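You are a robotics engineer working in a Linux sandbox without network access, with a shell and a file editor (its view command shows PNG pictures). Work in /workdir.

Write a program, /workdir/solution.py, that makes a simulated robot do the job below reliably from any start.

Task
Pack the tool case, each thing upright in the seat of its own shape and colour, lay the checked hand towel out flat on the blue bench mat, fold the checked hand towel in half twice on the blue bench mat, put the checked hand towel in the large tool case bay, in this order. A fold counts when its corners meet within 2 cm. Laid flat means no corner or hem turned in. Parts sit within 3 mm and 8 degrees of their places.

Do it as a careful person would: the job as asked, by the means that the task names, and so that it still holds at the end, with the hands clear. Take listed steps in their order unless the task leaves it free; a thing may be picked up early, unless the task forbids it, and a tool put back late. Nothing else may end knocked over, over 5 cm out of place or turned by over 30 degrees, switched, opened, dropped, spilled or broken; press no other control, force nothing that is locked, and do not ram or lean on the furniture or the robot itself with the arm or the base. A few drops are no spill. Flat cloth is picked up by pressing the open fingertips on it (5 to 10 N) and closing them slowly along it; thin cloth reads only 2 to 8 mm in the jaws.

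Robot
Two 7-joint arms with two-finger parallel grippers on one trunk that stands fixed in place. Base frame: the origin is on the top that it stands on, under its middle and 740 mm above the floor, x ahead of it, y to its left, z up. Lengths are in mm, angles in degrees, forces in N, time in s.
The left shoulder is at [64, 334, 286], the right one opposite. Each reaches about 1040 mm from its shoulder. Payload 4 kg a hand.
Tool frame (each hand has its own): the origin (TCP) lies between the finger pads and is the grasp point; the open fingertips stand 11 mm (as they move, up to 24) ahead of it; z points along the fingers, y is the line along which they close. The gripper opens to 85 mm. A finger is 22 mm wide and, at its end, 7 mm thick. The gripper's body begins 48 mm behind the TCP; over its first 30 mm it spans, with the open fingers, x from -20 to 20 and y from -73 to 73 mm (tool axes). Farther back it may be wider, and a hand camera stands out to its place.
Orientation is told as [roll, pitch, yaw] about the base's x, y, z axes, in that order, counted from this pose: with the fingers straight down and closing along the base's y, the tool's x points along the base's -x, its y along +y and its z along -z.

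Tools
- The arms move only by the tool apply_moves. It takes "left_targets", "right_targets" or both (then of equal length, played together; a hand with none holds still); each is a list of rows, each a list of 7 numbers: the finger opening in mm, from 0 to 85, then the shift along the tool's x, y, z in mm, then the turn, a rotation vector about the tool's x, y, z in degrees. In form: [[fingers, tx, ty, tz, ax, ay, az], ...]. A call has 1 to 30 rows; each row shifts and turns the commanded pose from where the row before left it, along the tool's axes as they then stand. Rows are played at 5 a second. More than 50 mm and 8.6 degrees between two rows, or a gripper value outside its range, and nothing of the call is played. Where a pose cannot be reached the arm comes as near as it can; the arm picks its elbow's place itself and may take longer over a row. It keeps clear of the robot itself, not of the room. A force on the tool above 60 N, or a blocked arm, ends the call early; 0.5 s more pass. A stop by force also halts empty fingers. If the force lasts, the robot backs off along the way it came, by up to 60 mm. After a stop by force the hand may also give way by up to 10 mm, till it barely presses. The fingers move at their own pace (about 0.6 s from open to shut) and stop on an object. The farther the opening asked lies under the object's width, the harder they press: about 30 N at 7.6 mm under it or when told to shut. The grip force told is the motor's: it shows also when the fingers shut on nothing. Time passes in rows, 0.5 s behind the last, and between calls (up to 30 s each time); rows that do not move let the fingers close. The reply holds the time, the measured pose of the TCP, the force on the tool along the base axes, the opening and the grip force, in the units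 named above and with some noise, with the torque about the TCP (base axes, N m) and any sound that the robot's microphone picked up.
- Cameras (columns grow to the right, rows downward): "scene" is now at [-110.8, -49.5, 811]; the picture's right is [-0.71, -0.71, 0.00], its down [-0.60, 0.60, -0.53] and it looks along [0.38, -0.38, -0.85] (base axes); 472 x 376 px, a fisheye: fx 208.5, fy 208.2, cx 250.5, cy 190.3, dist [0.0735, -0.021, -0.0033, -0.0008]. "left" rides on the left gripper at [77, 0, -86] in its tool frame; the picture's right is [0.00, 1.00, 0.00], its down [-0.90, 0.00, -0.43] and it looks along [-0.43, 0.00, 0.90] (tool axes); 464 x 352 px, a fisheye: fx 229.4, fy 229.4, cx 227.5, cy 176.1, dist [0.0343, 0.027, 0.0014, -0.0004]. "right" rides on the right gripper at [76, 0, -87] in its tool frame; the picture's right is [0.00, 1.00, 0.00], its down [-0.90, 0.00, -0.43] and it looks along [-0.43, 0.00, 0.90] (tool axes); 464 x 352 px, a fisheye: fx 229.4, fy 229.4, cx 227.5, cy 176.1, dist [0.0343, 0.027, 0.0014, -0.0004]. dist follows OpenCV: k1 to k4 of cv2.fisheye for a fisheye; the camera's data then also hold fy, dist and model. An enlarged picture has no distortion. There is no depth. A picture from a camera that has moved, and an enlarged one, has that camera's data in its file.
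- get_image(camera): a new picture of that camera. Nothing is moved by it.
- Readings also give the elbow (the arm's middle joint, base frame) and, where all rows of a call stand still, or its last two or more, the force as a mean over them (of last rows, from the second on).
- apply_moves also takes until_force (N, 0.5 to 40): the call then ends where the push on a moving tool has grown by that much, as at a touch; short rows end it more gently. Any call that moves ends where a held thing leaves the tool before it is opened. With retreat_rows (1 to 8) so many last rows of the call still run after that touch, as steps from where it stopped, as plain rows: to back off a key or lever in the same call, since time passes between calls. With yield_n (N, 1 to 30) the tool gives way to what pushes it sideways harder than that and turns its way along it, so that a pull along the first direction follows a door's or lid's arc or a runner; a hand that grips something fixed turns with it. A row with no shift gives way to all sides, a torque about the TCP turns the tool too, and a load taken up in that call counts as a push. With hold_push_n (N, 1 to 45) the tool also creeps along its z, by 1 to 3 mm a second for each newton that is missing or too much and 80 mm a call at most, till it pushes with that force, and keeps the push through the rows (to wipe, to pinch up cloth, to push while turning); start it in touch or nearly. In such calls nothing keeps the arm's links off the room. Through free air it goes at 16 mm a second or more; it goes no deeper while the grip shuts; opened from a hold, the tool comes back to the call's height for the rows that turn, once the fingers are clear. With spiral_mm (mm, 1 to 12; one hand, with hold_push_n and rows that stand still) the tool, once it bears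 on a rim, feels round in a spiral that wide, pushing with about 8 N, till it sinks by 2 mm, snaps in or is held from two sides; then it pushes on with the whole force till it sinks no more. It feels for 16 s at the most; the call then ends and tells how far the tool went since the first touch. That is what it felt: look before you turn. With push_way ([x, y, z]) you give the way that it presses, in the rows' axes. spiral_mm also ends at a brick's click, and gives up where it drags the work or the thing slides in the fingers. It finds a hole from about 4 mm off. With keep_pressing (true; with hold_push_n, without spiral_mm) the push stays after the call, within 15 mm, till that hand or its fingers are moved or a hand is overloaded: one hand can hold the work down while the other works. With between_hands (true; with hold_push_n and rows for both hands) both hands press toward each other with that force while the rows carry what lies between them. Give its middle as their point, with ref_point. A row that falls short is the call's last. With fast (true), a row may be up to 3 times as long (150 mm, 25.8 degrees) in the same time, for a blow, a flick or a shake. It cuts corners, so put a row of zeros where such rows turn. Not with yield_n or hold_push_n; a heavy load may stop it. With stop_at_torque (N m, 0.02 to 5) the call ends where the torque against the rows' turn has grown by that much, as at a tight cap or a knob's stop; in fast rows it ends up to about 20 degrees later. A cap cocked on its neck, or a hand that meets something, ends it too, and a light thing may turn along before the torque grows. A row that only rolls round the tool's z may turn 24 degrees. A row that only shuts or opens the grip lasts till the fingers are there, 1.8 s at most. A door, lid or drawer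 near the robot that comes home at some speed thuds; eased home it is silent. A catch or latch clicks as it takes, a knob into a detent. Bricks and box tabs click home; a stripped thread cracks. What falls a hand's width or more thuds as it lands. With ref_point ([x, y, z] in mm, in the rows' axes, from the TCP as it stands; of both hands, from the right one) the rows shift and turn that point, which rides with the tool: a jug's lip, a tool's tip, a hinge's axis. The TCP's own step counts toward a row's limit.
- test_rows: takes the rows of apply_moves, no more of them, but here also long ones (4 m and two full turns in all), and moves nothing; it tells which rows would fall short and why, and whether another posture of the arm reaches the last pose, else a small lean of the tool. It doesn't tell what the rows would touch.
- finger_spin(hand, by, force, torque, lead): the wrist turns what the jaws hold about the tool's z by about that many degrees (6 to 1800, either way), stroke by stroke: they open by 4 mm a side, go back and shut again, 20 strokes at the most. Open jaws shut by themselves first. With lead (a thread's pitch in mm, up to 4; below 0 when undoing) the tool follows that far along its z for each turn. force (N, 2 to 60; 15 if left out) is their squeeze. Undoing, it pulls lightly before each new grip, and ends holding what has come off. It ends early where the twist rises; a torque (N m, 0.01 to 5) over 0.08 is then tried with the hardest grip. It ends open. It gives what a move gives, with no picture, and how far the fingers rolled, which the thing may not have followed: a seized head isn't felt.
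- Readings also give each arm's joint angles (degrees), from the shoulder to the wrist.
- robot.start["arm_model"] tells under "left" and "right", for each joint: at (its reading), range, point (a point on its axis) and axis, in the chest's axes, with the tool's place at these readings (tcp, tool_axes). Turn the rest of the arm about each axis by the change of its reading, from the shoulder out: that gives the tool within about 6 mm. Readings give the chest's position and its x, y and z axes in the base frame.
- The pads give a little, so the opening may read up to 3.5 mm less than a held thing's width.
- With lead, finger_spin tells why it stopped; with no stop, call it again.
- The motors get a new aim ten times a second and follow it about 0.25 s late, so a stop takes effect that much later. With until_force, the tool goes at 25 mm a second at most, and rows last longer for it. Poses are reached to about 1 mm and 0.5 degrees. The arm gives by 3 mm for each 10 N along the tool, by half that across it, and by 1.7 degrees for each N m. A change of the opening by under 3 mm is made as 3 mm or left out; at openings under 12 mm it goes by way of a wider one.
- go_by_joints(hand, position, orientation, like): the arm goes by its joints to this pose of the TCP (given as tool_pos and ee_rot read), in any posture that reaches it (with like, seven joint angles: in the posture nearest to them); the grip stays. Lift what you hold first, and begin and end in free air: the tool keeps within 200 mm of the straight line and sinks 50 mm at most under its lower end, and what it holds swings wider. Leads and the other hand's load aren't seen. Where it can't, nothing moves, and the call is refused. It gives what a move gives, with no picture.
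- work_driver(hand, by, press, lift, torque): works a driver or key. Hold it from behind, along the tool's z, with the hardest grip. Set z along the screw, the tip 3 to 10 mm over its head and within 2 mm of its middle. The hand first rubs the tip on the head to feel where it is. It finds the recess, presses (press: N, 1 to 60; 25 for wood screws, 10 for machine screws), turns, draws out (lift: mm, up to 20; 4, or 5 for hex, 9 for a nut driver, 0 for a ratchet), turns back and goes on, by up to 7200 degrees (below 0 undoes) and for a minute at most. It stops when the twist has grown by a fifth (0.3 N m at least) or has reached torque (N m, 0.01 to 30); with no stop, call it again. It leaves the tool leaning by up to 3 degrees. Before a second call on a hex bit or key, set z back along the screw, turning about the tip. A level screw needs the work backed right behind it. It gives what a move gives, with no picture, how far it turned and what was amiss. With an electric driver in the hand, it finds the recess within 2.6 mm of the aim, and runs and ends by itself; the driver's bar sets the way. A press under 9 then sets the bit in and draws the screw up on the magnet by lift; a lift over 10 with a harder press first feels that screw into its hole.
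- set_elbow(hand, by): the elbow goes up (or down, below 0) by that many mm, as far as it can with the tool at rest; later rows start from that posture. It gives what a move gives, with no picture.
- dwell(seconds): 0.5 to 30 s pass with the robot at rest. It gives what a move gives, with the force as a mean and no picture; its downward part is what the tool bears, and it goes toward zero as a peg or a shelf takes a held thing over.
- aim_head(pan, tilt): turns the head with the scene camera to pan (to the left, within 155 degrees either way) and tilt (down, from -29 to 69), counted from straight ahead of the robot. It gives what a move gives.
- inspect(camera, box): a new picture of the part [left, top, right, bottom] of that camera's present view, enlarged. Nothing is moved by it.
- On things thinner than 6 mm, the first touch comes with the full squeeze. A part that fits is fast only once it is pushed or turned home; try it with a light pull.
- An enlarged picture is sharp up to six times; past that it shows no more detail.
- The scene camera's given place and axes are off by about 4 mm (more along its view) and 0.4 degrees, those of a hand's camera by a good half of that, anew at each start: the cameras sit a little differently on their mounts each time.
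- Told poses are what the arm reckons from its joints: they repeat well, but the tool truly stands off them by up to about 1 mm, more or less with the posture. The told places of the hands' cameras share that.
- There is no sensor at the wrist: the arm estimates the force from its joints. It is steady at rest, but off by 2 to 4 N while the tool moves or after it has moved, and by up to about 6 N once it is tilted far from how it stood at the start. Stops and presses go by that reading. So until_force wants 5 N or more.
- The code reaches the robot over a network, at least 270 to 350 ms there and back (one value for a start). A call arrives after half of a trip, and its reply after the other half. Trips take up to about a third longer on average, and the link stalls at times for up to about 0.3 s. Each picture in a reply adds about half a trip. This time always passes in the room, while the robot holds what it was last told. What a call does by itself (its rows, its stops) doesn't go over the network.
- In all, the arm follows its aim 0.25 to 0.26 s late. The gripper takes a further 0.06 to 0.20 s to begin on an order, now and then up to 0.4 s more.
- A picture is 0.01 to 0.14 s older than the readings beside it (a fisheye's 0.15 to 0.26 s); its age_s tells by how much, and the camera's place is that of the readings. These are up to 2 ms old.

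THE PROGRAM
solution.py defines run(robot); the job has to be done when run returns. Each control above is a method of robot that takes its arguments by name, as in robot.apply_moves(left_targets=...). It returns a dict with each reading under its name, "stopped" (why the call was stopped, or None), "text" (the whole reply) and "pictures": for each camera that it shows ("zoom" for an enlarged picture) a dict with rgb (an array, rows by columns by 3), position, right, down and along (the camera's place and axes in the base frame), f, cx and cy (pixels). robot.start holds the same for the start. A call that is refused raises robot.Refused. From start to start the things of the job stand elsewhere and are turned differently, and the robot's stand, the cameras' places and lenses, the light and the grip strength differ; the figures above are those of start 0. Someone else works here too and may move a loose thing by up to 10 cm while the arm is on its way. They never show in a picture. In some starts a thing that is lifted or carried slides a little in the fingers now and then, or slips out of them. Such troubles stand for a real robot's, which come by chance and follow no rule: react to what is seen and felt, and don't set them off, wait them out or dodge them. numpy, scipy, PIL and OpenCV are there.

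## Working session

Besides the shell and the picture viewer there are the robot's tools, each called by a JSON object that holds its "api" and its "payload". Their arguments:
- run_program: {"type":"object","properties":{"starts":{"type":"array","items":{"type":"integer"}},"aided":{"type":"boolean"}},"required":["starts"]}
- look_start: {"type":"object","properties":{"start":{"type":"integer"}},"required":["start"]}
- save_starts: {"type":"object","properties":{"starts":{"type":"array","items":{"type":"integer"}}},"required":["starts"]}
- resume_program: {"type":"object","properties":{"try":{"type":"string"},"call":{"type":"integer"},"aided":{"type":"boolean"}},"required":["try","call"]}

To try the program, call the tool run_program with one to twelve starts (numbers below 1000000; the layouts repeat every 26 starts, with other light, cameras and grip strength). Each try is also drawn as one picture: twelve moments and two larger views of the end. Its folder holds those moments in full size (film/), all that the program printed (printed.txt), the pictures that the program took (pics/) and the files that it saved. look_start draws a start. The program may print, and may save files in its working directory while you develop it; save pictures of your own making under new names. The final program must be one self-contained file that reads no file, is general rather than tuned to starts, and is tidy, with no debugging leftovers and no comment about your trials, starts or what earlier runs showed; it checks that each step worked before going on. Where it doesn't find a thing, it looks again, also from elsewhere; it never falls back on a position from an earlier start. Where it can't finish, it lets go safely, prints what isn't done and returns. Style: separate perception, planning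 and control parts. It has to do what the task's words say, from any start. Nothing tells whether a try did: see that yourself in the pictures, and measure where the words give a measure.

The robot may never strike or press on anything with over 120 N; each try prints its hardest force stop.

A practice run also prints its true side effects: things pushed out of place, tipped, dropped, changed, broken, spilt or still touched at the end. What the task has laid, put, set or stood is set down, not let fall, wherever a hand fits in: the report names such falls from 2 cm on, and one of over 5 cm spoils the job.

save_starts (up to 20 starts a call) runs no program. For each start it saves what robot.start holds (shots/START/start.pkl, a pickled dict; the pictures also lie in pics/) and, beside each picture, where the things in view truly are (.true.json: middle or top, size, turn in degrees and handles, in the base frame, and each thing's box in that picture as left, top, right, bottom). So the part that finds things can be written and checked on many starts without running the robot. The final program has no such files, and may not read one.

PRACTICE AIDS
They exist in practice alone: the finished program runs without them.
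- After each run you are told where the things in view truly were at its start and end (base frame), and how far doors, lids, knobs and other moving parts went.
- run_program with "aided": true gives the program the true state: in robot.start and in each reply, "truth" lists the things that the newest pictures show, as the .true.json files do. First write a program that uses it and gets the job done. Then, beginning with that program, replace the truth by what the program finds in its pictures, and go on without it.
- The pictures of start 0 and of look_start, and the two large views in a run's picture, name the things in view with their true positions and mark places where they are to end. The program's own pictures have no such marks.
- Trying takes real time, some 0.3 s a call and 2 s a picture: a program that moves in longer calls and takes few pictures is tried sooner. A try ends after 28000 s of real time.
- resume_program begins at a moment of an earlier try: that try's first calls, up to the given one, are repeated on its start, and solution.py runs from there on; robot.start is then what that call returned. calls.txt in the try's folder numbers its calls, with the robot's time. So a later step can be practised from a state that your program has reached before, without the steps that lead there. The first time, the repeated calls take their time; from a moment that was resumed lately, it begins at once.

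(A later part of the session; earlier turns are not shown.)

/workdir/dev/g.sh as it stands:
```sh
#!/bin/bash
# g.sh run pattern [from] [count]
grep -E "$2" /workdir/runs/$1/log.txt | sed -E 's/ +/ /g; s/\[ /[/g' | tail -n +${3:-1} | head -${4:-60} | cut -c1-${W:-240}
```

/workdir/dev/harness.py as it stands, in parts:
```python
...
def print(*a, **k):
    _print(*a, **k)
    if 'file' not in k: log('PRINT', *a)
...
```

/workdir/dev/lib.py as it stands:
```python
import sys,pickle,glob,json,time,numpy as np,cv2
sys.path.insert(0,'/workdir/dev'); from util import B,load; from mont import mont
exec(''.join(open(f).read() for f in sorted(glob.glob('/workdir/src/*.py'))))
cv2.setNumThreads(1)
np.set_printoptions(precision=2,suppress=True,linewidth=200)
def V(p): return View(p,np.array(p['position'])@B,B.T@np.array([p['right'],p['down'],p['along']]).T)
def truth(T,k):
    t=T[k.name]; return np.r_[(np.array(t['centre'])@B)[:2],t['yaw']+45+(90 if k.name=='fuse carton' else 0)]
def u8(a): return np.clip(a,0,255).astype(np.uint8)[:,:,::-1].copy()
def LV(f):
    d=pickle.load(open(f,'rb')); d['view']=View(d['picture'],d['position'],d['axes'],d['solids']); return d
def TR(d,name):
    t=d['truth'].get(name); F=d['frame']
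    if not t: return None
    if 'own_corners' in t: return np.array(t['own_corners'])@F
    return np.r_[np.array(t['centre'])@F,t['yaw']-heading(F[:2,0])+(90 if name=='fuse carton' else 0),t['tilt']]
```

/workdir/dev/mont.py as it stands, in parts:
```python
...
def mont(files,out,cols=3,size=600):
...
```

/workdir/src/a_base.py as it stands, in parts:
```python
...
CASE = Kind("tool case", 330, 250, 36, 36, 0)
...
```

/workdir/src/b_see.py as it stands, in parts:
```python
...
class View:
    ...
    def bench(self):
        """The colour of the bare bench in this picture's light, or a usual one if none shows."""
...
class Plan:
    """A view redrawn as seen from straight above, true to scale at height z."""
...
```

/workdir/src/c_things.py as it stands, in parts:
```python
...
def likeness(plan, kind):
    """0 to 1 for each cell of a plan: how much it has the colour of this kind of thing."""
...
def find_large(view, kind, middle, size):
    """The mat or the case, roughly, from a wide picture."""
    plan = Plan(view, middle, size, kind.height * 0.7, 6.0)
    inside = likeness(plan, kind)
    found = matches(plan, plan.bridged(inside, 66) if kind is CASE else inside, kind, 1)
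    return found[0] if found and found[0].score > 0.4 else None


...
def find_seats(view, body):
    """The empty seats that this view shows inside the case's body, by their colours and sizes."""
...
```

{"api": "run_program", "payload": {"starts": [0,1,3,4,7,8,9,10,11,12,13,15], "aided": true}}

```text
start 0: the program ran to its end; ended at 302 s after 188 calls; force stops 0; side effects: none; picture: runs/019_start0/film.png
truly, at the start (base frame, mm): solder reel middle [179.0, -442.0, 15.0], turned -141.0 degrees; signal finder middle [254.0, -512.0, 17.0], turned 32.0 degrees; flux tin middle [318.0, -644.0, 11.0], turned -67.0 degrees; aerial splitter middle [394.0, -606.0, 14.0], turned -60.0 degrees; fuse carton middle [450.0, -668.0, 12.0], turned -24.0 degrees; tape roll middle [467.0, -747.0, 10.0], turned -41.0 degrees; meter battery middle [501.0, -810.0, 9.0], turned -27.0 degrees; power adaptor middle [587.0, -825.0, 23.0], turned 40.0 degrees; checked hand towel middle [729.0, -229.0, 20.0], its own corners [[720.0, -305.0, 1.0], [607.0, -207.0, 2.0], [681.0, -145.0, 23.0], [842.0, -226.0, 1.0]], 26% lying open; blue bench mat top [332.0, -269.0, 3.0], turned -45.0 degrees; large tool case bay top [552.0, -530.0, 5.0], turned -45.0 degrees
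truly, at the end (base frame, mm): solder reel middle [631.0, -740.0, 20.0], turned -50.0 degrees; signal finder middle [704.0, -575.0, 22.0], turned -45.0 degrees; flux tin middle [665.0, -705.0, 16.0], turned -67.0 degrees; aerial splitter middle [660.0, -615.0, 19.0], turned -45.0 degrees; fuse carton middle [757.0, -620.0, 17.0], turned -45.0 degrees; tape roll middle [704.0, -660.0, 15.0], turned -41.0 degrees; meter battery middle [623.0, -646.0, 14.0], turned -45.0 degrees; power adaptor middle [589.0, -684.0, 28.0], turned -45.0 degrees; checked hand towel middle [729.0, -229.0, 20.0], its own corners [[720.0, -305.0, 1.0], [607.0, -207.0, 2.0], [681.0, -145.0, 23.0], [842.0, -226.0, 1.0]], 26% lying open; blue bench mat top [332.0, -269.0, 3.0], turned -45.0 degrees; large tool case bay top [552.0, -530.0, 5.0], turned -45.0 degrees; tool case middle [605.0, -583.0, 18.0], turned -45.0 degrees
left []

start 1: the program ran to its end; ended at 1093 s after 672 calls; force stops 0; side effects: none; picture: runs/019_start1/film.png
truly, at the start (base frame, mm): solder reel middle [183.0, -431.0, 15.0], turned -160.0 degrees; signal finder middle [272.0, -546.0, 17.0], turned 46.0 degrees; flux tin middle [234.0, -493.0, 11.0], turned 138.0 degrees; aerial splitter middle [393.0, -630.0, 14.0], turned 12.0 degrees; fuse carton middle [331.0, -584.0, 12.0], turned 70.0 degrees; tape roll middle [453.0, -687.0, 10.0], turned -71.0 degrees; meter battery middle [506.0, -786.0, 9.0], turned 42.0 degrees; power adaptor middle [582.0, -822.0, 23.0], turned 143.0 degrees; checked hand towel middle [736.0, -272.0, 18.0], its own corners [[732.0, -341.0, 1.0], [607.0, -272.0, 2.0], [673.0, -214.0, 22.0], [891.0, -256.0, 25.0]], 31% lying open; blue bench mat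 top [332.0, -269.0, 3.0], turned -45.0 degrees; large tool case bay top [552.0, -530.0, 5.0], turned -45.0 degrees; tool case middle [605.0, -583.0, 18.0], turned -45.0 degrees
truly, at the end (base frame, mm): solder reel middle [183.0, -431.0, 15.0], turned -160.0 degrees; signal finder middle [468.0, -348.0, 20.0], turned 45.0 degrees; flux tin middle [234.0, -493.0, 11.0], turned 138.0 degrees; aerial splitter middle [347.0, -340.0, 17.0], turned 45.0 degrees; fuse carton middle [331.0, -584.0, 12.0], turned 70.0 degrees; tape roll middle [453.0, -687.0, 10.0], turned -71.0 degrees; meter battery middle [411.0, -404.0, 12.0], turned 135.0 degrees; power adaptor middle [404.0, -283.0, 26.0], turned -135.0 degrees; checked hand towel middle [736.0, -272.0, 18.0], its own corners [[732.0, -341.0, 1.0], [607.0, -272.0, 2.0], [673.0, -214.0, 22.0], [891.0, -256.0, 25.0]], 31% lying open; blue bench mat top [332.0, -269.0, 3.0], turned -45.0 degrees; large tool case bay top [552.0, -530.0, 5.0], turned -45.0 degrees; tool case middle [605.0, -583.0, 18.0], turned -45.0 degrees
aerial splitter: it didn't go into its seat
signal finder: it didn't go into its seat
aerial splitter: it didn't go into its seat
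power adaptor: it didn't go into its seat
signal finder: it didn't go into its seat
aerial splitter: it doesn't stay in one place
power adaptor: it didn't go into its seat
signal finder: it didn't go into its seat
aerial splitter: it doesn't stay in one place
power adaptor: it didn't go into its seat
signal finder: it didn't go into its seat
aerial splitter: it doesn't stay in one place
power adaptor: it didn't go into its seat
signal finder: it didn't go into its seat
aerial splitter: it doesn't stay in one place
power adaptor: it didn't go into its seat
signal finder: it didn't go into its seat
aerial splitter: it doesn't stay in one place
power adaptor: it didn't go into its seat
signal finder: it didn't go into its seat
power adaptor: it didn't go into its seat
left ['meter battery', 'tape roll', 'flux tin', 'fuse carton', 'aerial splitter', 'solder reel', 'signal finder', 'power adaptor']

start 3: the program ran to its end; ended at 369 s after 246 calls; force stops 0; side effects: none; picture: runs/019_start3/film.png
truly, at the start (base frame, mm): solder reel middle [172.0, -413.0, 15.0], turned -13.0 degrees; signal finder middle [259.0, -521.0, 17.0], turned 127.0 degrees; flux tin middle [306.0, -597.0, 11.0], turned 53.0 degrees; aerial splitter middle [379.0, -615.0, 14.0], turned -105.0 degrees; fuse carton middle [410.0, -684.0, 12.0], turned -62.0 degrees; tape roll middle [449.0, -745.0, 10.0], turned -56.0 degrees; meter battery middle [540.0, -761.0, 9.0], turned 41.0 degrees; power adaptor middle [590.0, -827.0, 23.0], turned 50.0 degrees; checked hand towel middle [703.0, -238.0, 23.0], its own corners [[706.0, -314.0, 1.0], [574.0, -245.0, 2.0], [639.0, -192.0, 8.0], [803.0, -220.0, 1.0]], 23% lying open; blue bench mat top [332.0, -269.0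, 3.0], turned -45.0 degrees; large tool case bay top [552.0, -530.0, 5.0], turned -45.0 degrees; tool case middle [605.0, -583.0, 18.0], turned -45.0 degrees
truly, at the end (base frame, mm): solder reel middle [630.0, -739.0, 20.0], turned 32.0 degrees; signal finder middle [705.0, -576.0, 22.0], turned 135.0 degrees; flux tin middle [664.0, -704.0, 16.0], turned 53.0 degrees; aerial splitter middle [660.0, -614.0, 19.0], turned -45.0 degrees; fuse carton middle [758.0, -620.0, 17.0], turned -45.0 degrees; tape roll middle [704.0, -660.0, 15.0], turned -58.0 degrees; meter battery middle [623.0, -645.0, 14.0], turned -45.0 degrees; power adaptor middle [589.0, -684.0, 28.0], turned 135.0 degrees; checked hand towel middle [703.0, -238.0, 23.0], its own corners [[706.0, -314.0, 1.0], [574.0, -245.0, 2.0], [639.0, -192.0, 8.0], [803.0, -220.0, 1.0]], 23% lying open; blue bench mat top [332.0, -269.0, 3.0], turned -45.0 degrees; large tool case bay top [552.0, -530.0, 5.0], turned -45.0 degrees; tool case middle [605.0, -583.0, 18.0], turned -45.0 degrees
signal finder: a move was stopped: stopped in row 13 (right hand): the held thing left the tool; the commanded pose is now the measured one
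left []

start 4: the program ran to its end; ended at 374 s after 243 calls; force stops 0; side effects: none; picture: runs/019_start4/film.png
truly, at the start (base frame, mm): solder reel middle [238.0, -555.0, 15.0], turned 25.0 degrees; signal finder middle [226.0, -458.0, 17.0], turned 139.0 degrees; flux tin middle [379.0, -594.0, 11.0], turned 162.0 degrees; aerial splitter middle [161.0, -483.0, 14.0], turned 138.0 degrees; fuse carton middle [413.0, -667.0, 12.0], turned 30.0 degrees; tape roll middle [446.0, -738.0, 10.0], turned -50.0 degrees; meter battery middle [519.0, -757.0, 9.0], turned 53.0 degrees; power adaptor middle [572.0, -847.0, 23.0], turned 123.0 degrees; checked hand towel middle [736.0, -211.0, 25.0], its own corners [[736.0, -271.0, 1.0], [607.0, -192.0, 2.0], [699.0, -164.0, 23.0], [861.0, -225.0, 52.0]], 21% lying open; blue bench mat top [332.0, -269.0, 3.0], turned -45.0 degrees; large tool case bay top [552.0, -530.0, 5.0], turned -45.0 degrees
truly, at the end (base frame, mm): solder reel middle [238.0, -555.0, 15.0], turned 25.0 degrees; signal finder middle [227.0, -457.0, 17.0], turned 140.0 degrees; flux tin middle [379.0, -594.0, 11.0], turned 162.0 degrees; aerial splitter middle [161.0, -483.0, 14.0], turned 138.0 degrees; fuse carton middle [413.0, -667.0, 12.0], turned 30.0 degrees; tape roll middle [446.0, -738.0, 10.0], turned -50.0 degrees; meter battery middle [519.0, -757.0, 9.0], turned 53.0 degrees; power adaptor middle [572.0, -847.0, 23.0], turned 123.0 degrees; checked hand towel middle [736.0, -211.0, 25.0], its own corners [[736.0, -271.0, 1.0], [607.0, -192.0, 2.0], [699.0, -164.0, 23.0], [861.0, -225.0, 52.0]], 21% lying open; blue bench mat top [332.0, -269.0, 3.0], turned -45.0 degrees; large tool case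 bay top [558.0, -538.0, 5.0], turned -44.0 degrees; phone charger middle [-35.0, -191.0, 24.0], turned -30.0 degrees; tool case middle [611.0, -590.0, 18.0], turned -44.0 degrees
flux tin: the fingers did not close on it as they should
aerial splitter: the fingers came down on something
flux tin: the fingers did not close on it as they should
aerial splitter: the fingers came down on something
power adaptor: the fingers did not close on it as they should
flux tin: the fingers came down on something
aerial splitter: the fingers came down on something
power adaptor: it doesn't stay in one place
flux tin: the fingers did not close on it as they should
aerial splitter: the fingers came down on something
flux tin: the fingers did not close on it as they should
aerial splitter: the fingers came down on something
flux tin: the fingers did not close on it as they should
power adaptor: no grip is in reach
aerial splitter: the fingers came down on something
flux tin: the fingers did not close on it as they should
aerial splitter: the fingers came down on something
meter battery: no grip is in reach
meter battery: no grip is in reach
meter battery: no grip is in reach
meter battery: no grip is in reach
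meter battery: no grip is in reach
meter battery: no grip is in reach
power adaptor: no grip is in reach
meter battery: no grip is in reach
power adaptor: no grip is in reach
power adaptor: no grip is in reach
power adaptor: no grip is in reach
left ['meter battery', 'tape roll', 'flux tin', 'fuse carton', 'aerial splitter', 'solder reel', 'signal finder', 'power adaptor']

start 7: the program ran to its end; ended at 338 s after 204 calls; force stops 0; side effects: none; picture: runs/019_start7/film.png
truly, at the start (base frame, mm): solder reel middle [269.0, -480.0, 15.0], turned -136.0 degrees; signal finder middle [169.0, -443.0, 17.0], turned 62.0 degrees; flux tin middle [335.0, -571.0, 11.0], turned 112.0 degrees; aerial splitter middle [393.0, -614.0, 14.0], turned 162.0 degrees; fuse carton middle [249.0, -544.0, 12.0], turned 48.0 degrees; tape roll middle [420.0, -700.0, 10.0], turned -11.0 degrees; meter battery middle [503.0, -800.0, 9.0], turned 165.0 degrees; power adaptor middle [588.0, -827.0, 23.0], turned 51.0 degrees; checked hand towel middle [713.0, -225.0, 22.0], its own corners [[693.0, -289.0, 1.0], [576.0, -203.0, 2.0], [685.0, -142.0, 8.0], [827.0, -214.0, 1.0]], 27% lying open; blue bench mat top [332.0, -269.0, 3.0], turned -45.0 degrees; large tool case bay top [552.0, -530.0, 5.0], turned -45.0 degrees; tool case middle [605.0, -583.0, 18.0], turned -45.0 degrees
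truly, at the end (base frame, mm): solder reel middle [630.0, -739.0, 20.0], turned -121.0 degrees; signal finder middle [705.0, -576.0, 22.0], turned -45.0 degrees; flux tin middle [664.0, -705.0, 16.0], turned 111.0 degrees; aerial splitter middle [659.0, -614.0, 19.0], turned 135.0 degrees; fuse carton middle [757.0, -620.0, 17.0], turned 135.0 degrees; tape roll middle [706.0, -661.0, 15.0], turned -11.0 degrees; meter battery middle [624.0, -645.0, 14.0], turned 135.0 degrees; power adaptor middle [588.0, -684.0, 28.0], turned 135.0 degrees; checked hand towel middle [713.0, -225.0, 22.0], its own corners [[693.0, -289.0, 1.0], [576.0, -203.0, 2.0], [685.0, -142.0, 8.0], [827.0, -214.0, 1.0]], 27% lying open; blue bench mat top [332.0, -269.0, 3.0], turned -45.0 degrees; large tool case bay top [552.0, -530.0, 5.0], turned -45.0 degrees; tool case middle [605.0, -583.0, 18.0], turned -45.0 degrees
left []

start 8: the program ran to its end; ended at 750 s after 544 calls; force stops 0; side effects: none; picture: runs/019_start8/film.png
truly, at the start (base frame, mm): solder reel middle [190.0, -445.0, 15.0], turned 143.0 degrees; signal finder middle [274.0, -539.0, 17.0], turned 69.0 degrees; flux tin middle [335.0, -586.0, 11.0], turned -45.0 degrees; aerial splitter middle [362.0, -642.0, 14.0], turned 67.0 degrees; fuse carton middle [428.0, -658.0, 12.0], turned -45.0 degrees; tape roll middle [467.0, -718.0, 10.0], turned -152.0 degrees; meter battery middle [534.0, -756.0, 9.0], turned 83.0 degrees; power adaptor middle [570.0, -815.0, 23.0], turned 37.0 degrees; checked hand towel middle [683.0, -213.0, 17.0], its own corners [[677.0, -291.0, 1.0], [551.0, -204.0, 2.0], [622.0, -146.0, 10.0], [797.0, -165.0, -3.0]], 30% lying open; blue bench mat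 top [332.0, -269.0, 3.0], turned -45.0 degrees; large tool case bay top [552.0, -530.0, 5.0], turned -45.0 degrees; tool case middle [605.0, -583.0, 18.0], turned -45.0 degrees
truly, at the end (base frame, mm): solder reel middle [634.0, -734.0, 25.0], turned -174.0 degrees; signal finder middle [704.0, -576.0, 22.0], turned 135.0 degrees; flux tin middle [665.0, -705.0, 16.0], turned -45.0 degrees; aerial splitter middle [451.0, -729.0, 15.0], turned 156.0 degrees; fuse carton middle [757.0, -619.0, 17.0], turned -45.0 degrees; tape roll middle [705.0, -660.0, 15.0], turned -152.0 degrees; meter battery middle [624.0, -646.0, 14.0], turned 136.0 degrees; power adaptor middle [589.0, -684.0, 28.0], turned -45.0 degrees; checked hand towel middle [683.0, -213.0, 17.0], its own corners [[677.0, -291.0, 1.0], [551.0, -204.0, 2.0], [622.0, -146.0, 10.0], [797.0, -165.0, -3.0]], 30% lying open; blue bench mat top [332.0, -269.0, 3.0], turned -45.0 degrees; large tool case bay top [552.0, -530.0, 5.0], turned -45.0 degrees; tool case middle [605.0, -583.0, 18.0], turned -45.0 degrees
aerial splitter: the fingers did not close on it as they should
solder reel: a move was stopped: stopped in row 3 (right hand): the held thing left the tool; the commanded pose is now the measured one
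aerial splitter: a move was stopped: stopped in row 11 (right hand): the held thing left the tool; the commanded pose is now the measured one
solder reel: no grip is in reach
aerial splitter: it doesn't stay in one place
aerial splitter: it doesn't stay in one place
aerial splitter: it doesn't stay in one place
aerial splitter: it doesn't stay in one place
aerial splitter: it doesn't stay in one place
solder reel: no grip is in reach
solder reel: no grip is in reach
solder reel: no grip is in reach
solder reel: no grip is in reach
solder reel: no grip is in reach
left ['aerial splitter', 'solder reel']

start 9: the program ran to its end; ended at 446 s after 267 calls; force stops 0; side effects: none; picture: runs/019_start9/film.png
truly, at the start (base frame, mm): solder reel middle [288.0, -554.0, 15.0], turned 153.0 degrees; signal finder middle [223.0, -499.0, 17.0], turned 45.0 degrees; flux tin middle [353.0, -568.0, 11.0], turned -50.0 degrees; aerial splitter middle [374.0, -643.0, 14.0], turned 58.0 degrees; fuse carton middle [423.0, -674.0, 12.0], turned -42.0 degrees; tape roll middle [443.0, -748.0, 10.0], turned -129.0 degrees; meter battery middle [543.0, -766.0, 9.0], turned -58.0 degrees; power adaptor middle [571.0, -840.0, 23.0], turned 57.0 degrees; checked hand towel middle [658.0, -225.0, 24.0], its own corners [[665.0, -280.0, 1.0], [540.0, -219.0, 2.0], [615.0, -164.0, 42.0], [785.0, -229.0, 1.0]], 21% lying open; blue bench mat top [332.0, -269.0, 3.0], turned -45.0 degrees; large tool case bay top [552.0, -530.0, 5.0], turned -45.0 degrees; tool case middle [605.0, -583.0, 18.0], turned -45.0 degrees
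truly, at the end (base frame, mm): solder reel middle [630.0, -739.0, 20.0], turned -178.0 degrees; signal finder middle [705.0, -575.0, 22.0], turned -45.0 degrees; flux tin middle [665.0, -705.0, 16.0], turned -51.0 degrees; aerial splitter middle [659.0, -615.0, 19.0], turned 135.0 degrees; fuse carton middle [757.0, -620.0, 17.0], turned -45.0 degrees; tape roll middle [705.0, -659.0, 15.0], turned -124.0 degrees; meter battery middle [624.0, -646.0, 14.0], turned -45.0 degrees; power adaptor middle [589.0, -685.0, 28.0], turned 135.0 degrees; checked hand towel middle [658.0, -225.0, 24.0], its own corners [[665.0, -280.0, 1.0], [540.0, -219.0, 2.0], [615.0, -164.0, 42.0], [785.0, -229.0, 1.0]], 21% lying open; blue bench mat top [332.0, -269.0, 3.0], turned -45.0 degrees; large tool case bay top [552.0, -530.0, 5.0], turned -45.0 degrees; tool case middle [605.0, -583.0, 18.0], turned -45.0 degrees
signal finder: it didn't go into its seat
signal finder: a move was stopped: stopped in row 8 (right hand): the held thing left the tool; the commanded pose is now the measured one
signal finder: it doesn't sit in its seat
signal finder: it didn't go into its seat
left []

start 10: the program ran to its end; ended at 317 s after 205 calls; force stops 0; side effects: none; picture: runs/019_start10/film.png
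truly, at the start (base frame, mm): solder reel middle [204.0, -430.0, 15.0], turned 37.0 degrees; signal finder middle [255.0, -528.0, 17.0], turned 34.0 degrees; flux tin middle [347.0, -566.0, 11.0], turned -24.0 degrees; aerial splitter middle [331.0, -660.0, 14.0], turned -132.0 degrees; fuse carton middle [392.0, -722.0, 12.0], turned 119.0 degrees; tape roll middle [486.0, -718.0, 10.0], turned 55.0 degrees; meter battery middle [437.0, -632.0, 9.0], turned 139.0 degrees; power adaptor middle [558.0, -804.0, 23.0], turned 163.0 degrees; checked hand towel middle [674.0, -198.0, 19.0], its own corners [[642.0, -291.0, 3.0], [530.0, -177.0, 2.0], [631.0, -108.0, 1.0], [776.0, -199.0, 3.0]], 30% lying open; blue bench mat top [332.0, -269.0, 3.0], turned -45.0 degrees; large tool case bay top [552.0, -530.0, 5.0], turned -45.0 degrees
truly, at the end (base frame, mm): solder reel middle [630.0, -738.0, 20.0], turned 97.0 degrees; signal finder middle [704.0, -576.0, 22.0], turned -45.0 degrees; flux tin middle [665.0, -706.0, 16.0], turned -23.0 degrees; aerial splitter middle [658.0, -614.0, 19.0], turned -45.0 degrees; fuse carton middle [757.0, -619.0, 17.0], turned 135.0 degrees; tape roll middle [705.0, -660.0, 15.0], turned 55.0 degrees; meter battery middle [624.0, -647.0, 14.0], turned 135.0 degrees; power adaptor middle [589.0, -684.0, 28.0], turned 135.0 degrees; checked hand towel middle [674.0, -198.0, 19.0], its own corners [[642.0, -291.0, 3.0], [530.0, -177.0, 2.0], [631.0, -108.0, 1.0], [776.0, -199.0, 3.0]], 30% lying open; blue bench mat top [332.0, -269.0, 3.0], turned -45.0 degrees; large tool case bay top [552.0, -530.0, 5.0], turned -45.0 degrees; tool case middle [605.0, -583.0, 18.0], turned -45.0 degrees
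left []

start 11: the program ran to its end; ended at 319 s after 198 calls; force stops 0; side effects: none; picture: runs/019_start11/film.png
truly, at the start (base frame, mm): solder reel middle [158.0, -398.0, 15.0], turned -87.0 degrees; signal finder middle [244.0, -496.0, 17.0], turned -146.0 degrees; flux tin middle [294.0, -593.0, 11.0], turned 87.0 degrees; aerial splitter middle [350.0, -663.0, 14.0], turned 175.0 degrees; fuse carton middle [446.0, -667.0, 12.0], turned -23.0 degrees; tape roll middle [405.0, -725.0, 10.0], turned 139.0 degrees; meter battery middle [503.0, -777.0, 9.0], turned 119.0 degrees; power adaptor middle [574.0, -813.0, 23.0], turned 135.0 degrees; checked hand towel middle [736.0, -216.0, 22.0], its own corners [[737.0, -274.0, 1.0], [608.0, -202.0, 2.0], [688.0, -162.0, 14.0], [854.0, -257.0, 23.0]], 22% lying open; blue bench mat top [332.0, -269.0, 3.0], turned -45.0 degrees; large tool case bay top [552.0, -530.0, 5.0], turned -45.0 degrees
truly, at the end (base frame, mm): solder reel middle [631.0, -739.0, 20.0], turned -27.0 degrees; signal finder middle [705.0, -576.0, 22.0], turned -45.0 degrees; flux tin middle [664.0, -706.0, 16.0], turned 87.0 degrees; aerial splitter middle [660.0, -615.0, 19.0], turned 135.0 degrees; fuse carton middle [757.0, -619.0, 17.0], turned -45.0 degrees; tape roll middle [705.0, -660.0, 15.0], turned 139.0 degrees; meter battery middle [624.0, -645.0, 14.0], turned 136.0 degrees; power adaptor middle [589.0, -684.0, 28.0], turned 135.0 degrees; checked hand towel middle [736.0, -216.0, 22.0], its own corners [[737.0, -274.0, 1.0], [608.0, -202.0, 2.0], [688.0, -162.0, 14.0], [854.0, -257.0, 23.0]], 22% lying open; blue bench mat top [332.0, -269.0, 3.0], turned -45.0 degrees; large tool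 case bay top [552.0, -530.0, 5.0], turned -45.0 degrees; tool case middle [605.0, -583.0, 18.0], turned -45.0 degrees
left []

start 12: the program ran to its end; ended at 337 s after 209 calls; force stops 0; side effects: none; picture: runs/019_start12/film.png
truly, at the start (base frame, mm): solder reel middle [222.0, -487.0, 15.0], turned 125.0 degrees; signal finder middle [272.0, -537.0, 17.0], turned 30.0 degrees; flux tin middle [387.0, -606.0, 11.0], turned 24.0 degrees; aerial splitter middle [333.0, -652.0, 14.0], turned -1.0 degrees; fuse carton middle [408.0, -696.0, 12.0], turned -47.0 degrees; tape roll middle [448.0, -737.0, 10.0], turned -135.0 degrees; meter battery middle [540.0, -764.0, 9.0], turned 178.0 degrees; power adaptor middle [578.0, -858.0, 23.0], turned 77.0 degrees; checked hand towel middle [722.0, -271.0, 19.0], its own corners [[699.0, -346.0, 1.0], [587.0, -257.0, 2.0], [680.0, -196.0, 10.0], [828.0, -266.0, 1.0]], 28% lying open; blue bench mat top [332.0, -269.0, 3.0], turned -45.0 degrees; large tool case bay top [552.0, -530.0, 5.0], turned -45.0 degrees; tool case middle [605.0, -583.0, 18.0], turned -45.0 degrees
truly, at the end (base frame, mm): solder reel middle [630.0, -739.0, 20.0], turned 50.0 degrees; signal finder middle [704.0, -574.0, 22.0], turned -45.0 degrees; flux tin middle [664.0, -705.0, 16.0], turned 24.0 degrees; aerial splitter middle [659.0, -613.0, 19.0], turned -45.0 degrees; fuse carton middle [758.0, -619.0, 17.0], turned -45.0 degrees; tape roll middle [706.0, -660.0, 15.0], turned -130.0 degrees; meter battery middle [624.0, -645.0, 14.0], turned 135.0 degrees; power adaptor middle [589.0, -683.0, 28.0], turned 135.0 degrees; checked hand towel middle [722.0, -271.0, 19.0], its own corners [[699.0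, -346.0, 1.0], [587.0, -257.0, 2.0], [680.0, -196.0, 10.0], [828.0, -266.0, 1.0]], 28% lying open; blue bench mat top [332.0, -269.0, 3.0], turned -45.0 degrees; large tool case bay top [552.0, -530.0, 5.0], turned -45.0 degrees; tool case middle [605.0, -583.0, 18.0], turned -45.0 degrees
tape roll: the fingers did not close on it as they should
left []

start 13: the program ran to its end; ended at 323 s after 197 calls; force stops 0; side effects: none; picture: runs/019_start13/film.png
truly, at the start (base frame, mm): solder reel middle [187.0, -425.0, 15.0], turned 133.0 degrees; signal finder middle [281.0, -545.0, 17.0], turned 20.0 degrees; flux tin middle [477.0, -703.0, 11.0], turned 48.0 degrees; aerial splitter middle [392.0, -608.0, 14.0], turned 131.0 degrees; fuse carton middle [382.0, -689.0, 12.0], turned -40.0 degrees; tape roll middle [430.0, -755.0, 10.0], turned 39.0 degrees; meter battery middle [543.0, -776.0, 9.0], turned 51.0 degrees; power adaptor middle [583.0, -828.0, 23.0], turned 44.0 degrees; checked hand towel middle [683.0, -181.0, 21.0], its own corners [[669.0, -244.0, 1.0], [560.0, -153.0, 2.0], [652.0, -105.0, 7.0], [774.0, -171.0, 1.0]], 24% lying open; blue bench mat top [332.0, -269.0, 3.0], turned -45.0 degrees; large tool case bay top [552.0, -530.0, 5.0], turned -45.0 degrees; lamp starter middle [-7.0, -78.0, 17.0], turned -45.0 degrees
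truly, at the end (base frame, mm): solder reel middle [631.0, -738.0, 20.0], turned -137.0 degrees; signal finder middle [705.0, -575.0, 22.0], turned -45.0 degrees; flux tin middle [664.0, -704.0, 16.0], turned 48.0 degrees; aerial splitter middle [660.0, -615.0, 19.0], turned 135.0 degrees; fuse carton middle [757.0, -619.0, 17.0], turned -45.0 degrees; tape roll middle [704.0, -659.0, 15.0], turned 38.0 degrees; meter battery middle [624.0, -647.0, 14.0], turned 135.0 degrees; power adaptor middle [588.0, -684.0, 28.0], turned 135.0 degrees; checked hand towel middle [683.0, -181.0, 21.0], its own corners [[669.0, -244.0, 1.0], [560.0, -153.0, 2.0], [652.0, -105.0, 7.0], [774.0, -171.0, 1.0]], 24% lying open; blue bench mat top [332.0, -269.0, 3.0], turned -45.0 degrees; large tool case bay top [552.0, -530.0, 5.0], turned -45.0 degrees; tool case middle [605.0, -583.0, 18.0], turned -45.0 degrees
left []

start 15: the program ran to its end; ended at 824 s after 612 calls; force stops 0; side effects: none; picture: runs/019_start15/film.png
truly, at the start (base frame, mm): solder reel middle [206.0, -446.0, 15.0], turned 4.0 degrees; signal finder middle [249.0, -516.0, 17.0], turned 45.0 degrees; flux tin middle [349.0, -559.0, 11.0], turned 72.0 degrees; aerial splitter middle [307.0, -617.0, 14.0], turned -62.0 degrees; fuse carton middle [358.0, -672.0, 12.0], turned 53.0 degrees; tape roll middle [423.0, -730.0, 10.0], turned -45.0 degrees; meter battery middle [507.0, -778.0, 9.0], turned 57.0 degrees; power adaptor middle [585.0, -815.0, 23.0], turned -62.0 degrees; checked hand towel middle [692.0, -292.0, 19.0], its own corners [[651.0, -366.0, 1.0], [577.0, -237.0, 2.0], [642.0, -231.0, 19.0], [774.0, -297.0, 4.0]], 25% lying open; blue bench mat top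 [332.0, -269.0, 3.0], turned -45.0 degrees; large tool case bay top [552.0, -530.0, 5.0], turned -45.0 degrees; tool case middle [605.0, -583.0, 18.0], turned -45.0 degrees
truly, at the end (base frame, mm): solder reel middle [631.0, -739.0, 20.0], turned 8.0 degrees; signal finder middle [704.0, -576.0, 22.0], turned -45.0 degrees; flux tin middle [665.0, -704.0, 16.0], turned 70.0 degrees; aerial splitter middle [307.0, -617.0, 14.0], turned -62.0 degrees; fuse carton middle [757.0, -621.0, 17.0], turned 135.0 degrees; tape roll middle [705.0, -661.0, 15.0], turned -45.0 degrees; meter battery middle [624.0, -647.0, 14.0], turned 135.0 degrees; power adaptor middle [588.0, -684.0, 28.0], turned -45.0 degrees; checked hand towel middle [692.0, -292.0, 19.0], its own corners [[651.0, -366.0, 1.0], [577.0, -237.0, 2.0], [642.0, -231.0, 19.0], [774.0, -297.0, 4.0]], 25% lying open; blue bench mat top [332.0, -269.0, 3.0], turned -45.0 degrees; large tool case bay top [552.0, -530.0, 5.0], turned -45.0 degrees
meter battery: it didn't go into its seat
solder reel: a move was stopped: stopped in row 18 (right hand): the held thing left the tool; the commanded pose is now the measured one
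aerial splitter: it is not to be seen
aerial splitter: it is not to be seen
aerial splitter: it is not to be seen
aerial splitter: it is not to be seen
aerial splitter: it is not to be seen
aerial splitter: it is not to be seen
aerial splitter: it is not to be seen
left ['aerial splitter']
```

```bash
cd /workdir; W=330 dev/g.sh 019_start1 "find_seats|mount_e|find_large" 1 5; W=330 dev/g.sh 019_start4 "find_seats|mount_e|find_large" 1 5; grep -h mount_error runs/019*/log.txt | cut -c1-70; W=200 dev/g.sh 019_start15 "splitter" 1 9; grep -h elbow runs/019*/log.txt | head -5 | cut -c1-200
```

```text
[1|2|c2] find_large bench mat [338. -262.] yaw 135.0 foot 0.0 s0.91
[41|34|c27] mount_error ([-1.96, -0.6, -2.23, 0.14, 0.02, 0.22], [('battery', [897.6, -20.3]), ('splitter', [763.0, -161.9]), ('finder', [904.8, 86.4]), ('adaptor', [899.2, -72.1])])
[134|121|c84] find_large tool case [842. 10.1] yaw 0.0 foot 0.0 s0.61 TRUE [840.1 11.2 18. -0.3 0. ] err [1.9 -1.2] 0.3
[134|122|c84] find_seats [('finder', [906.5, 87.0], 0.29), ('roll', [964.1, 26.2], 0.29), ('battery', [896.8, -18.1], 0.34), ('carton', [971.4, 91.3], 0.29), ('tin', [967.9, -34.1], 0.28), ('reel', [967.4, -82.6], 0.28), ('adaptor', [898.1, -71.6], 0.35), ('splitter', [899.0, 26.6], 0.39)]
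[192|174|c119] find_large tool case [891.3 -8.7] yaw 90.0 foot 0.0 s0.55 TRUE [840.1 11.2 18. -0.3 0. ] err [51.1 -19.9] -89.7
[1|2|c2] find_large bench mat [326. -274.] yaw 135.0 foot 0.0 s0.99
[41|34|c27] mount_error ([-0.91, -0.08, 7.2, 0.0, 0.02, -0.24], [('battery', [896.6, -15.3]), ('tin', [685.4, -150.7]), ('splitter', [729.4, -148.9]), ('adaptor', [898.8, -66.4])])
[38|28|c25]   mount_error ([0.87, 1.05, -4.99, -0.21, 0.11, -0.28], [(
[41|34|c27]   mount_error ([-1.96, -0.6, -2.23, 0.14, 0.02, 0.22], [('
[37|31|c26]   mount_error ([-0.23, 4.78, -2.57, 0.2, 0.18, 0.11], [('b
[39|32|c26]   mount_error ([-0.58, -1.44, -2.15, -0.08, 0.18, -0.3], [
[43|33|c26]   mount_error ([-2.55, 1.32, -0.4, -0.2, 0.16, 0.16], [('b
[40|33|c25]   mount_error ([0.5, 0.07, 1.23, 0.1, 0.27, -0.03], [('bat
[37|31|c25]   mount_error ([-1.53, -0.88, -2.66, 0.03, 0.12, -0.06], [
[38|30|c26]   mount_error ([2.37, 1.44, -2.31, -0.39, 0.01, 0.11], [('
[41|34|c27]   mount_error ([-0.91, -0.08, 7.2, 0.0, 0.02, -0.24], [('b
[40|34|c26]   mount_error ([-0.74, -0.48, -1.87, -0.26, -0.02, -0.1], 
[39|34|c26]   mount_error ([-1.6, -0.31, -1.02, -0.21, 0.31, 0.19], [(
[38|29|c25]   mount_error ([0.72, 0.04, -2.39, -0.03, 0.11, -0.01], [(
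[37|31|c25] mount_error ([-1.53, -0.88, -2.66, 0.03, 0.12, -0.06], [('battery', [898.5, -13.4]), ('roll', [966.2, 33.4]), ('tin', [969.3, -26.5]), ('carton', [974.0, 99.8]), ('splitter', [900.7, 35.6]
[140|135|c97] find_seats [('finder', [906.7, 94.9], 0.3), ('roll', [964.9, 34.7], 0.3), ('battery', [898.0, -12.1], 0.34), ('carton', [973.4, 100.5], 0.31), ('tin', [969.7, -26.7], 0.29), ('reel', [96
[457|444|c310] PRINT aerial splitter: it is not to be seen
[518|485|c360] PRINT aerial splitter: it is not to be seen
[578|529|c410] PRINT aerial splitter: it is not to be seen
[640|572|c460] PRINT aerial splitter: it is not to be seen
[702|611|c510] PRINT aerial splitter: it is not to be seen
[761|653|c560] PRINT aerial splitter: it is not to be seen
[821|706|c610] PRINT aerial splitter: it is not to be seen
[15|11|c6] elbow right [-40.  26. -26.  72.  11.  85.  61.] [-32.  24. -12.  72.   5.  84.  66.] [726.1 -23.8 328.9 269.9   0.2  -0.   85. ]
[40|32|c25] elbow right [-15.  50.  34.  63. -27.  73. -88.] [-24.  48.  14.  63. -11.  70. -98.] [864.1 -42.  150.5  89.9   0.2  -0.   85. ]
[133|119|c82] elbow right [-48.  20. -30.  81.  10.  82.  63.] [-30.  18.  -4.  81.   1.  81.  71.] [691.3 -58.8 329.3 270.    0.2   0.   58. ]
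[480|461|c286] elbow right [-46.  28. -36.  71.  16.  86.  57.] [-40.  26. -26.  71.  11.  85.  61.] [728.7 -28.1 329.8 269.9   0.    0.   58. ]
[487|466|c291] elbow right [-40.  26. -26.  71.  11.  85.  61.] [-26.  24.  -1.  72.   0.  84.  70.] [729.3 -28.4 329.6 269.9   0.    0.   85. ]
```

```bash
cd /workdir; for s in 3 8 9 15; do grep -B2 "PRINT.*left the tool" runs/019_start$s/log.txt | grep -v PRINT | sed -E 's/ +/ /g; s/ j\[[^]]*\]//' | cut -c1-220; done; W=200 dev/g.sh 019_start8 "find_part (sol|aer)|plan (sol|aer)" 4 16;  W=200 dev/g.sh 019_start9 "finder|lower c" 12 36
```

```text
[212|204|c139] take<pack r [ 551.1 -185.8 31.2 172.8 0. 0.1 42. ] e[-0.3 -0.1 -0.6 0.5] w52.0 gf21.1 F[ 0.6 -1.1 1.2] 
[215|212|c140] take<pack r [793.9 54.1 78.1 178.5 -0.3 -0.5 42. ] e[-34.3 -34.7 1.3 -1.5] w42.4 gf0.0 F[-1. -1.3 0.8] stopped in row 13 (right hand): the held thing left the tool; the commanded pose is now th
[213|212|c130] fit_seat solder reel [967.9 -76.6] yaw 0.0 foot 5.0 s0.54 TRUE [ 982.1 -128.6 70. -98. 0. ] err [-14.1 52.1] -81.9
[215|213|c131] lower<insert r [966.1 -71.3 90.9 285. 5.2 -19.5 18. ] e[-0.5 0.2 -0.2 -0. ] w18.5 gf0.0 F[ 0.4 0.9 -1.1] stopped in row 3 (right hand): the held thing left the tool; the commanded pose is now the
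--
[272|272|c166] take<pack r [ 785.4 -186.1 29.1 200.1 -0. -0.2 42. ] e[-0.6 1. 0.3 0.1] w52.2 gf19.8 F[1.5 0.5 2.5] 
[275|275|c167] take<pack r [869.6 -72.4 74.1 251.2 -0. -0.3 42. ] e[-30.2 -44. 0.3 -18.9] w42.9 gf0.1 F[-0.2 0.8 0.2] stopped in row 11 (right hand): the held thing left the tool; the commanded pose is now th
[330|328|c194] take<pack r [572.5 10.6 35. 180.4 0. 0. 42. ] e[-0.1 0.9 0.2 -0.1] w51.8 gf40.6 F[-2. 0.3 2.1] 
[332|331|c195] take<pack r [756.4 67.1 76.5 182.4 -0.3 -0. 42. ] e[-70.5 -23.4 -0.3 -0.9] w41.9 gf0.1 F[-2.2 0.2 1.1] stopped in row 8 (right hand): the held thing left the tool; the commanded pose is now the
[270|263|c176] take<pack r [ 466.9 -163.1 36.7 225.5 -14. -14.2 18. ] e[ 0.2 0.5 -0.1 0.5] w28.1 gf27.6 F[-1. -0.9 1.7] 
[274|267|c177] take<pack r [ 948.3 -122.5 92.1 281. 3.7 -19.5 18. ] e[-32.4 -4.6 0.3 -4. ] w18.0 gf0.1 F[-0.1 -1.9 0.2] stopped in row 18 (right hand): the held thing left the tool; the commanded pose is now th
[178|175|c112] plan aerial splitter grip [709.9 -198.3 31.7 112.3 -0. 0. 44. ] -> [899.4 33.6 36.7 180. -0. 0. 20. ] cost 0.2/0.4 seated True
[184|178|c115] find_part aerial splitter [710.5 -198.2] yaw 111.2 foot 0.0 s0.76 TRUE [709.8 -198.5 14. 112. 0. ] err [0.7 0.3] -0.8
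[194|186|c121] plan solder reel grip [453.9 -177.6 36.8 210. -17.3 -10. 42. ] -> [966.2 -71.5 41.8 285. 5.2 -19.3 18. ] cost 0.5/1.2 seated True
[201|190|c124] find_part solder reel [449.3 -180.5] yaw 0.0 foot 0.0 s0.82 TRUE [448.9 -180.6 15. 188. 0. ] err [0.4 0.2] -8.0
[252|252|c152] plan aerial splitter grip [710.5 -198.2 28.8 201.2 -0. -0. 66. ] -> [899.7 33.5 33.8 270. 0. -0. 42. ] cost 0.4/2.8 seated True
[261|261|c159] find_part aerial splitter [786.1 -186.9] yaw 110.4 foot 0.0 s0.77 TRUE [786.2 -187.2 14. 111. 0. ] err [-0. 0.3] -0.6
[261|262|c160] plan aerial splitter grip [786.1 -186.9 28.8 200.4 -0. -0. 66. ] -> [899.7 33.5 33.8 270. 0. -0. 42. ] cost 0.3/2.8 seated True
[266|267|c163] find_part aerial splitter [786. -187.1] yaw 110.0 foot 0.0 s0.69 TRUE [786.2 -187.2 14. 111. 0. ] err [-0.2 0.1] -1.0
[306|309|c187] plan solder reel grip [453.8 -177.8 36.8 210. -17.3 -10. 42. ] -> [579.4 7.9 39.8 210. -17.3 -10. 18. ] cost 0.5/3.5 seated False
[372|381|c238] find_part solder reel [962.4 -56.4] yaw 0.0 foot 5.0 s0.49 TRUE [967.3 -71.4 25. -129. 59. ] err [-4.9 15. ] -51.0
[380|392|c245] plan aerial splitter grip [786. -187.1 28.8 200. -0. -0. 66. ] -> [900. 33.3 33.8 270. 0. -0. 42. ] cost 0.3/2.8 seated True
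[389|401|c252] find_part aerial splitter [832.1 -197.8] yaw 20.8 foot 0.0 s0.70 TRUE [834.3 -197.1 15. 201. 90. ] err [-2.2 -0.7] -0.1
[389|402|c253] plan aerial splitter grip [832.1 -197.8 28.8 110.8 -0. 0. 66. ] -> [900. 33.3 33.8 90. 0. 0. 42. ] cost 0.5/2.9 seated True
[400|417|c260] find_part aerial splitter [830.2 -198.1] yaw 19.6 foot 0.0 s0.60 TRUE [834.3 -197.1 15. 201. 90. ] err [-4.1 -0.9] -1.4
[400|418|c261] plan aerial splitter grip [830.2 -198.1 28.8 109.6 -0. 0. 66. ] -> [900. 33.3 33.8 90. 0. 0. 42. ] cost 0.5/2.9 seated True
[415|427|c272] find_part aerial splitter [832.1 -197.3] yaw 21.8 foot 0.0 s0.70 TRUE [834.3 -197.1 15. 201. 90. ] err [-2.1 -0.1] 0.8
[276|276|c166] find_part signal finder [512. -191.7] yaw 90.0 foot 0.0 s0.85 TRUE [511.7 -192.1 17. 90.3 0. ] err [0.3 0.4] -0.3
[290|287|c172] fit_seat signal finder [904.1 97.1] yaw 0.4 foot 5.0 s0.45 TRUE [823.2 96.2 53. 1.3 1. ] err [80.9 0.9] -0.9
[296|298|c175] lower contact 16.7
[304|306|c178] lower contact 8.4
[313|315|c184] find_seats [('finder', [903.0, 99.0], 0.31), ('battery', [902.5, -10.0], 0.41), ('reel', [989.2, -81.0], 0.27), ('adaptor', [908.9, -70.9], 0.26)]
[313|315|c184] PRINT signal finder: it didn't go into its seat
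[318|319|c188] plan signal finder grip [575.1 8.9 34.8 180.5 -0. -0. 66. ] -> [903.7 94.9 36.8 183.3 0. -0. 42. ] cost 0.1/0.3 seated True
[324|323|c191] find_part signal finder [572.6 9.7] yaw 0.5 foot 3.0 s0.88 TRUE [572.7 9.1 20. 0.3 0. ] err [-0.1 0.6] 0.2
[332|331|c195] PRINT signal finder: a move was stopped: stopped in row 8 (right hand): the held thing left the tool; the commanded pose is now the measured one
[338|339|c199] plan signal finder grip [572.6 9.7 34.8 180.5 -0. -0. 66. ] -> [903.7 94.9 36.8 183.3 0. -0. 42. ] cost 0.1/0.3 seated True
[346|349|c207] find_part signal finder [650.2 37.9] yaw 1.2 foot 3.0 s0.76 TRUE [646.8 35.7 39. 0.3 31. ] err [3.4 2.2] 0.9
[346|350|c208] plan signal finder grip [650.2 37.9 34.8 181.2 -0. -0. 66. ] -> [903.7 94.9 36.8 183.3 0. -0. 42. ] cost 0.1/0.3 seated True
[350|354|c211] find_part signal finder [650.2 39.4] yaw 4.7 foot 3.0 s0.57 TRUE [646.8 35.7 39. 0.3 31. ] err [3.4 3.7] 4.4
[361|364|c217] fit_seat signal finder [904.7 97.5] yaw 0.6 foot 5.0 s0.56 TRUE [822.5 89.8 81. 1.3 31. ] err [82.2 7.6] -0.8
[368|370|c220] lower contact 0.8
[373|375|c224] fit_thing signal finder [913.7 96. ] yaw -0.5 foot 5.0 s0.73 TRUE [913. 96. 27. -0.7 7. ] err [0.7 -0. ] 0.2
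[373|375|c224] PRINT signal finder: it doesn't sit in its seat
[376|378|c227] plan signal finder grip [913.7 96. 39.8 179.5 -0. 0. 59. ] -> [904.7 97.5 36.8 183.3 -0. 0. 42. ] cost 1.0/1.3 seated True
[379|386|c230] find_part signal finder [913.7 96. ] yaw -0.2 foot 8.0 s0.80 TRUE [913. 96. 27. -0.7 7. ] err [0.7 -0. ] 0.5
[389|393|c236] fit_seat signal finder [904.6 97.4] yaw 0.5 foot 5.0 s0.53 TRUE [826.1 92. 61. 3.3 6. ] err [78.6 5.5] -2.8
[397|398|c239] lower contact 4.1
[405|404|c242] lower contact 4.0
[412|409|c247] find_seats [('finder', [903.2, 99.1], 0.31), ('battery', [902.3, -9.7], 0.42), ('adaptor', [916.6, -70.6], 0.28)]
[412|409|c247] PRINT signal finder: it didn't go into its seat
[416|411|c250] plan signal finder grip [575.1 8.9 34.8 183.3 -0. -0. 66. ] -> [903.9 98.3 36.8 182.6 -0. 0. 42. ] cost 0.1/0.3 seated True
[421|414|c253] find_part signal finder [574.9 9. ] yaw 3.9 foot 3.0 s0.89 TRUE [574.8 8.4 20. 3.3 0. ] err [0.1 0.6] 0.6
[432|423|c259] fit_seat signal finder [904.8 97.4] yaw 0.5 foot 5.0 s0.54 TRUE [825.3 94.1 62. 2.3 0. ] err [79.5 3.4] -1.8
[440|428|c263] lower contact 0.5
[446|433|c267] fit_thing signal finder [905.1 97.7] yaw 0.6 foot 5.0 s0.72 TRUE [904.5 97.4 22. 0.3 0. ] err [0.6 0.3] 0.3
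```

```bash
cd /workdir; cat > dev/t10.py <<'EOF'
from lib import *
ims=[]
for run in sys.argv[1:]:
    for f in sorted(glob.glob(f'runs/{run}/views/*.pkl'))[:3]:
        d=LV(f); v=d['view']
        if d['who'].startswith('find_case') and v.picture.get('model')=='fisheye':
            b=find_large(v,CASE,v.position[:2],1000); pl=Plan(v,(840,15),600,25,2.0)
            print(run,f[-8:],b and (b.at,b.yaw,round(b.score,2)),v.bench.ravel(),b and len(find_seats(v,b)))
            ims+=[u8(v.rgb),u8(np.dstack([likeness(pl,CASE)*255]*3))]
mont(ims[:12],'view/a.png',4,340)
EOF
python3 dev/t10.py 019_start{1,4,0,3,7,8,9,10,11,12,13,15} 018_start{1,4,2,5}; sed -n 1,14p runs/019_start1/log.txt | cut -c1-170
```

```text
019_start1 0008.pkl (array([796.2 , -10.11]), np.float64(90.0), 0.57) [255.  234.6 193.8] 4
019_start4 0008.pkl (array([793.61,  -6.67]), np.float64(90.0), 0.59) [255.  234.6 193.8] 4
019_start0 0007.pkl (array([836.76,  21.66]), np.float64(0.0), 0.64) [235.  216.2 178.6] 8
019_start3 0007.pkl (array([837.05,  24.12]), np.float64(0.0), 0.65) [234.   215.28 177.84] 8
019_start7 0008.pkl (array([840.17,  23.66]), np.float64(0.0), 0.6) [231.   212.52 175.56] 8
019_start8 0008.pkl (array([839.2 ,  22.82]), np.float64(0.0), 0.59) [247.   227.24 187.72] 8
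019_start9 0007.pkl (array([843.04,  27.79]), np.float64(0.0), 0.6) [230.  211.6 174.8] 8
019_start10 0008.pkl (array([841.41,  25.1 ]), np.float64(0.0), 0.65) [255.  234.6 193.8] 8
019_start11 0008.pkl (array([840.46,  15.97]), np.float64(0.0), 0.61) [237.   218.04 180.12] 8
019_start12 0007.pkl (array([840.13,  21.64]), np.float64(0.0), 0.5) [255.  234.6 193.8] 7
019_start13 0007.pkl (array([842.28,  14.62]), np.float64(0.0), 0.62) [244.   224.48 185.44] 8
019_start15 0007.pkl (array([841.48,  17.04]), np.float64(0.0), 0.65) [255.  234.6 193.8] 8
018_start1 0006.pkl (array([795.99, -10.2 ]), np.float64(90.0), 0.58) [247.   227.24 187.72] 4
018_start4 0006.pkl (array([799.6 ,  -5.96]), np.float64(90.0), 0.6) [255.  234.6 193.8] 5
018_start2 0006.pkl (array([845.06,  20.79]), np.float64(0.0), 0.62) [255.  234.6 193.8] 8
018_start5 0006.pkl (array([834.19,  22.2 ]), np.float64(0.0), 0.59) [228.   209.76 173.28] 8
[1|2|c2] view find_mat<<module> scene
[1|2|c2]   find_large bench mat [ 338. -262.] yaw 135.0 foot 0.0 s0.91
[1|2|c2]   fit_thing bench mat [ 339.1 -263.5] yaw 135.3 foot 0.0 s0.50
[6|5|c3] park<<module> l [ 79.9 276.5 329.7 180.1   0.3  -0.1  85. ] e[-0.5 -0.2 -0.3  0.1] w85.0 gf0.1 F[ 0.7 -0.9  0.4] j[48, -6, 3, 108, 0, 78, 0] 
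[13|9|c5] go_to_look<find_case r [726.  -23.6 328.8 270.    0.2   0.   85. ] e[-0.4  0.1 -1.2  0. ] w85.0 gf0.0 F[ 0.9 -2.9 -0.3] j[-40, 26, -26, 72, 11, 85, 61] 
[15|11|c6] elbow right [-40.  26. -26.  72.  11.  85.  61.] [-32.  24. -12.  72.   5.  84.  66.] [726.1 -23.8 328.9 269.9   0.2  -0.   85. ]
[16|13|c8] view find_case<<module> right
[19|16|c10] view find_case<<module> right
[23|18|c12] go_to_look<find_case r [863.5 -39.9 151.  269.8   0.2  -0.   85. ] e[-0.1  0.4  1.  -0.2] w85.0 gf0.1 F[ 1.  -0.9  0.3] j[-34, 48, -9, 62, 7, 70, 71] 
[24|21|c14] view find_case<<module> right
[28|23|c16] go_to_look<find_case r [838.   19.8 109.2 190.1  -0.4   0.1  85. ] e[-0.7  0.  -0.8  0.1] w85.0 gf0.0 F[ 1.3 -0.1  0.2] j[-20, 50, 10, 67, -8, 64, -5] 
[29|25|c18] view find_case<<module> right
[32|27|c20] go_to_look<find_case r [838.6 -99.5 109.1 170.2   0.    0.   85. ] e[-0.1  0.7 -0.9  0.2] w85.0 gf0.1 F[ 1.1 -1.8  1.4] j[-28, 46, 14, 75, -12, 60, -11] 
[33|28|c22] view find_case<<module> right
```

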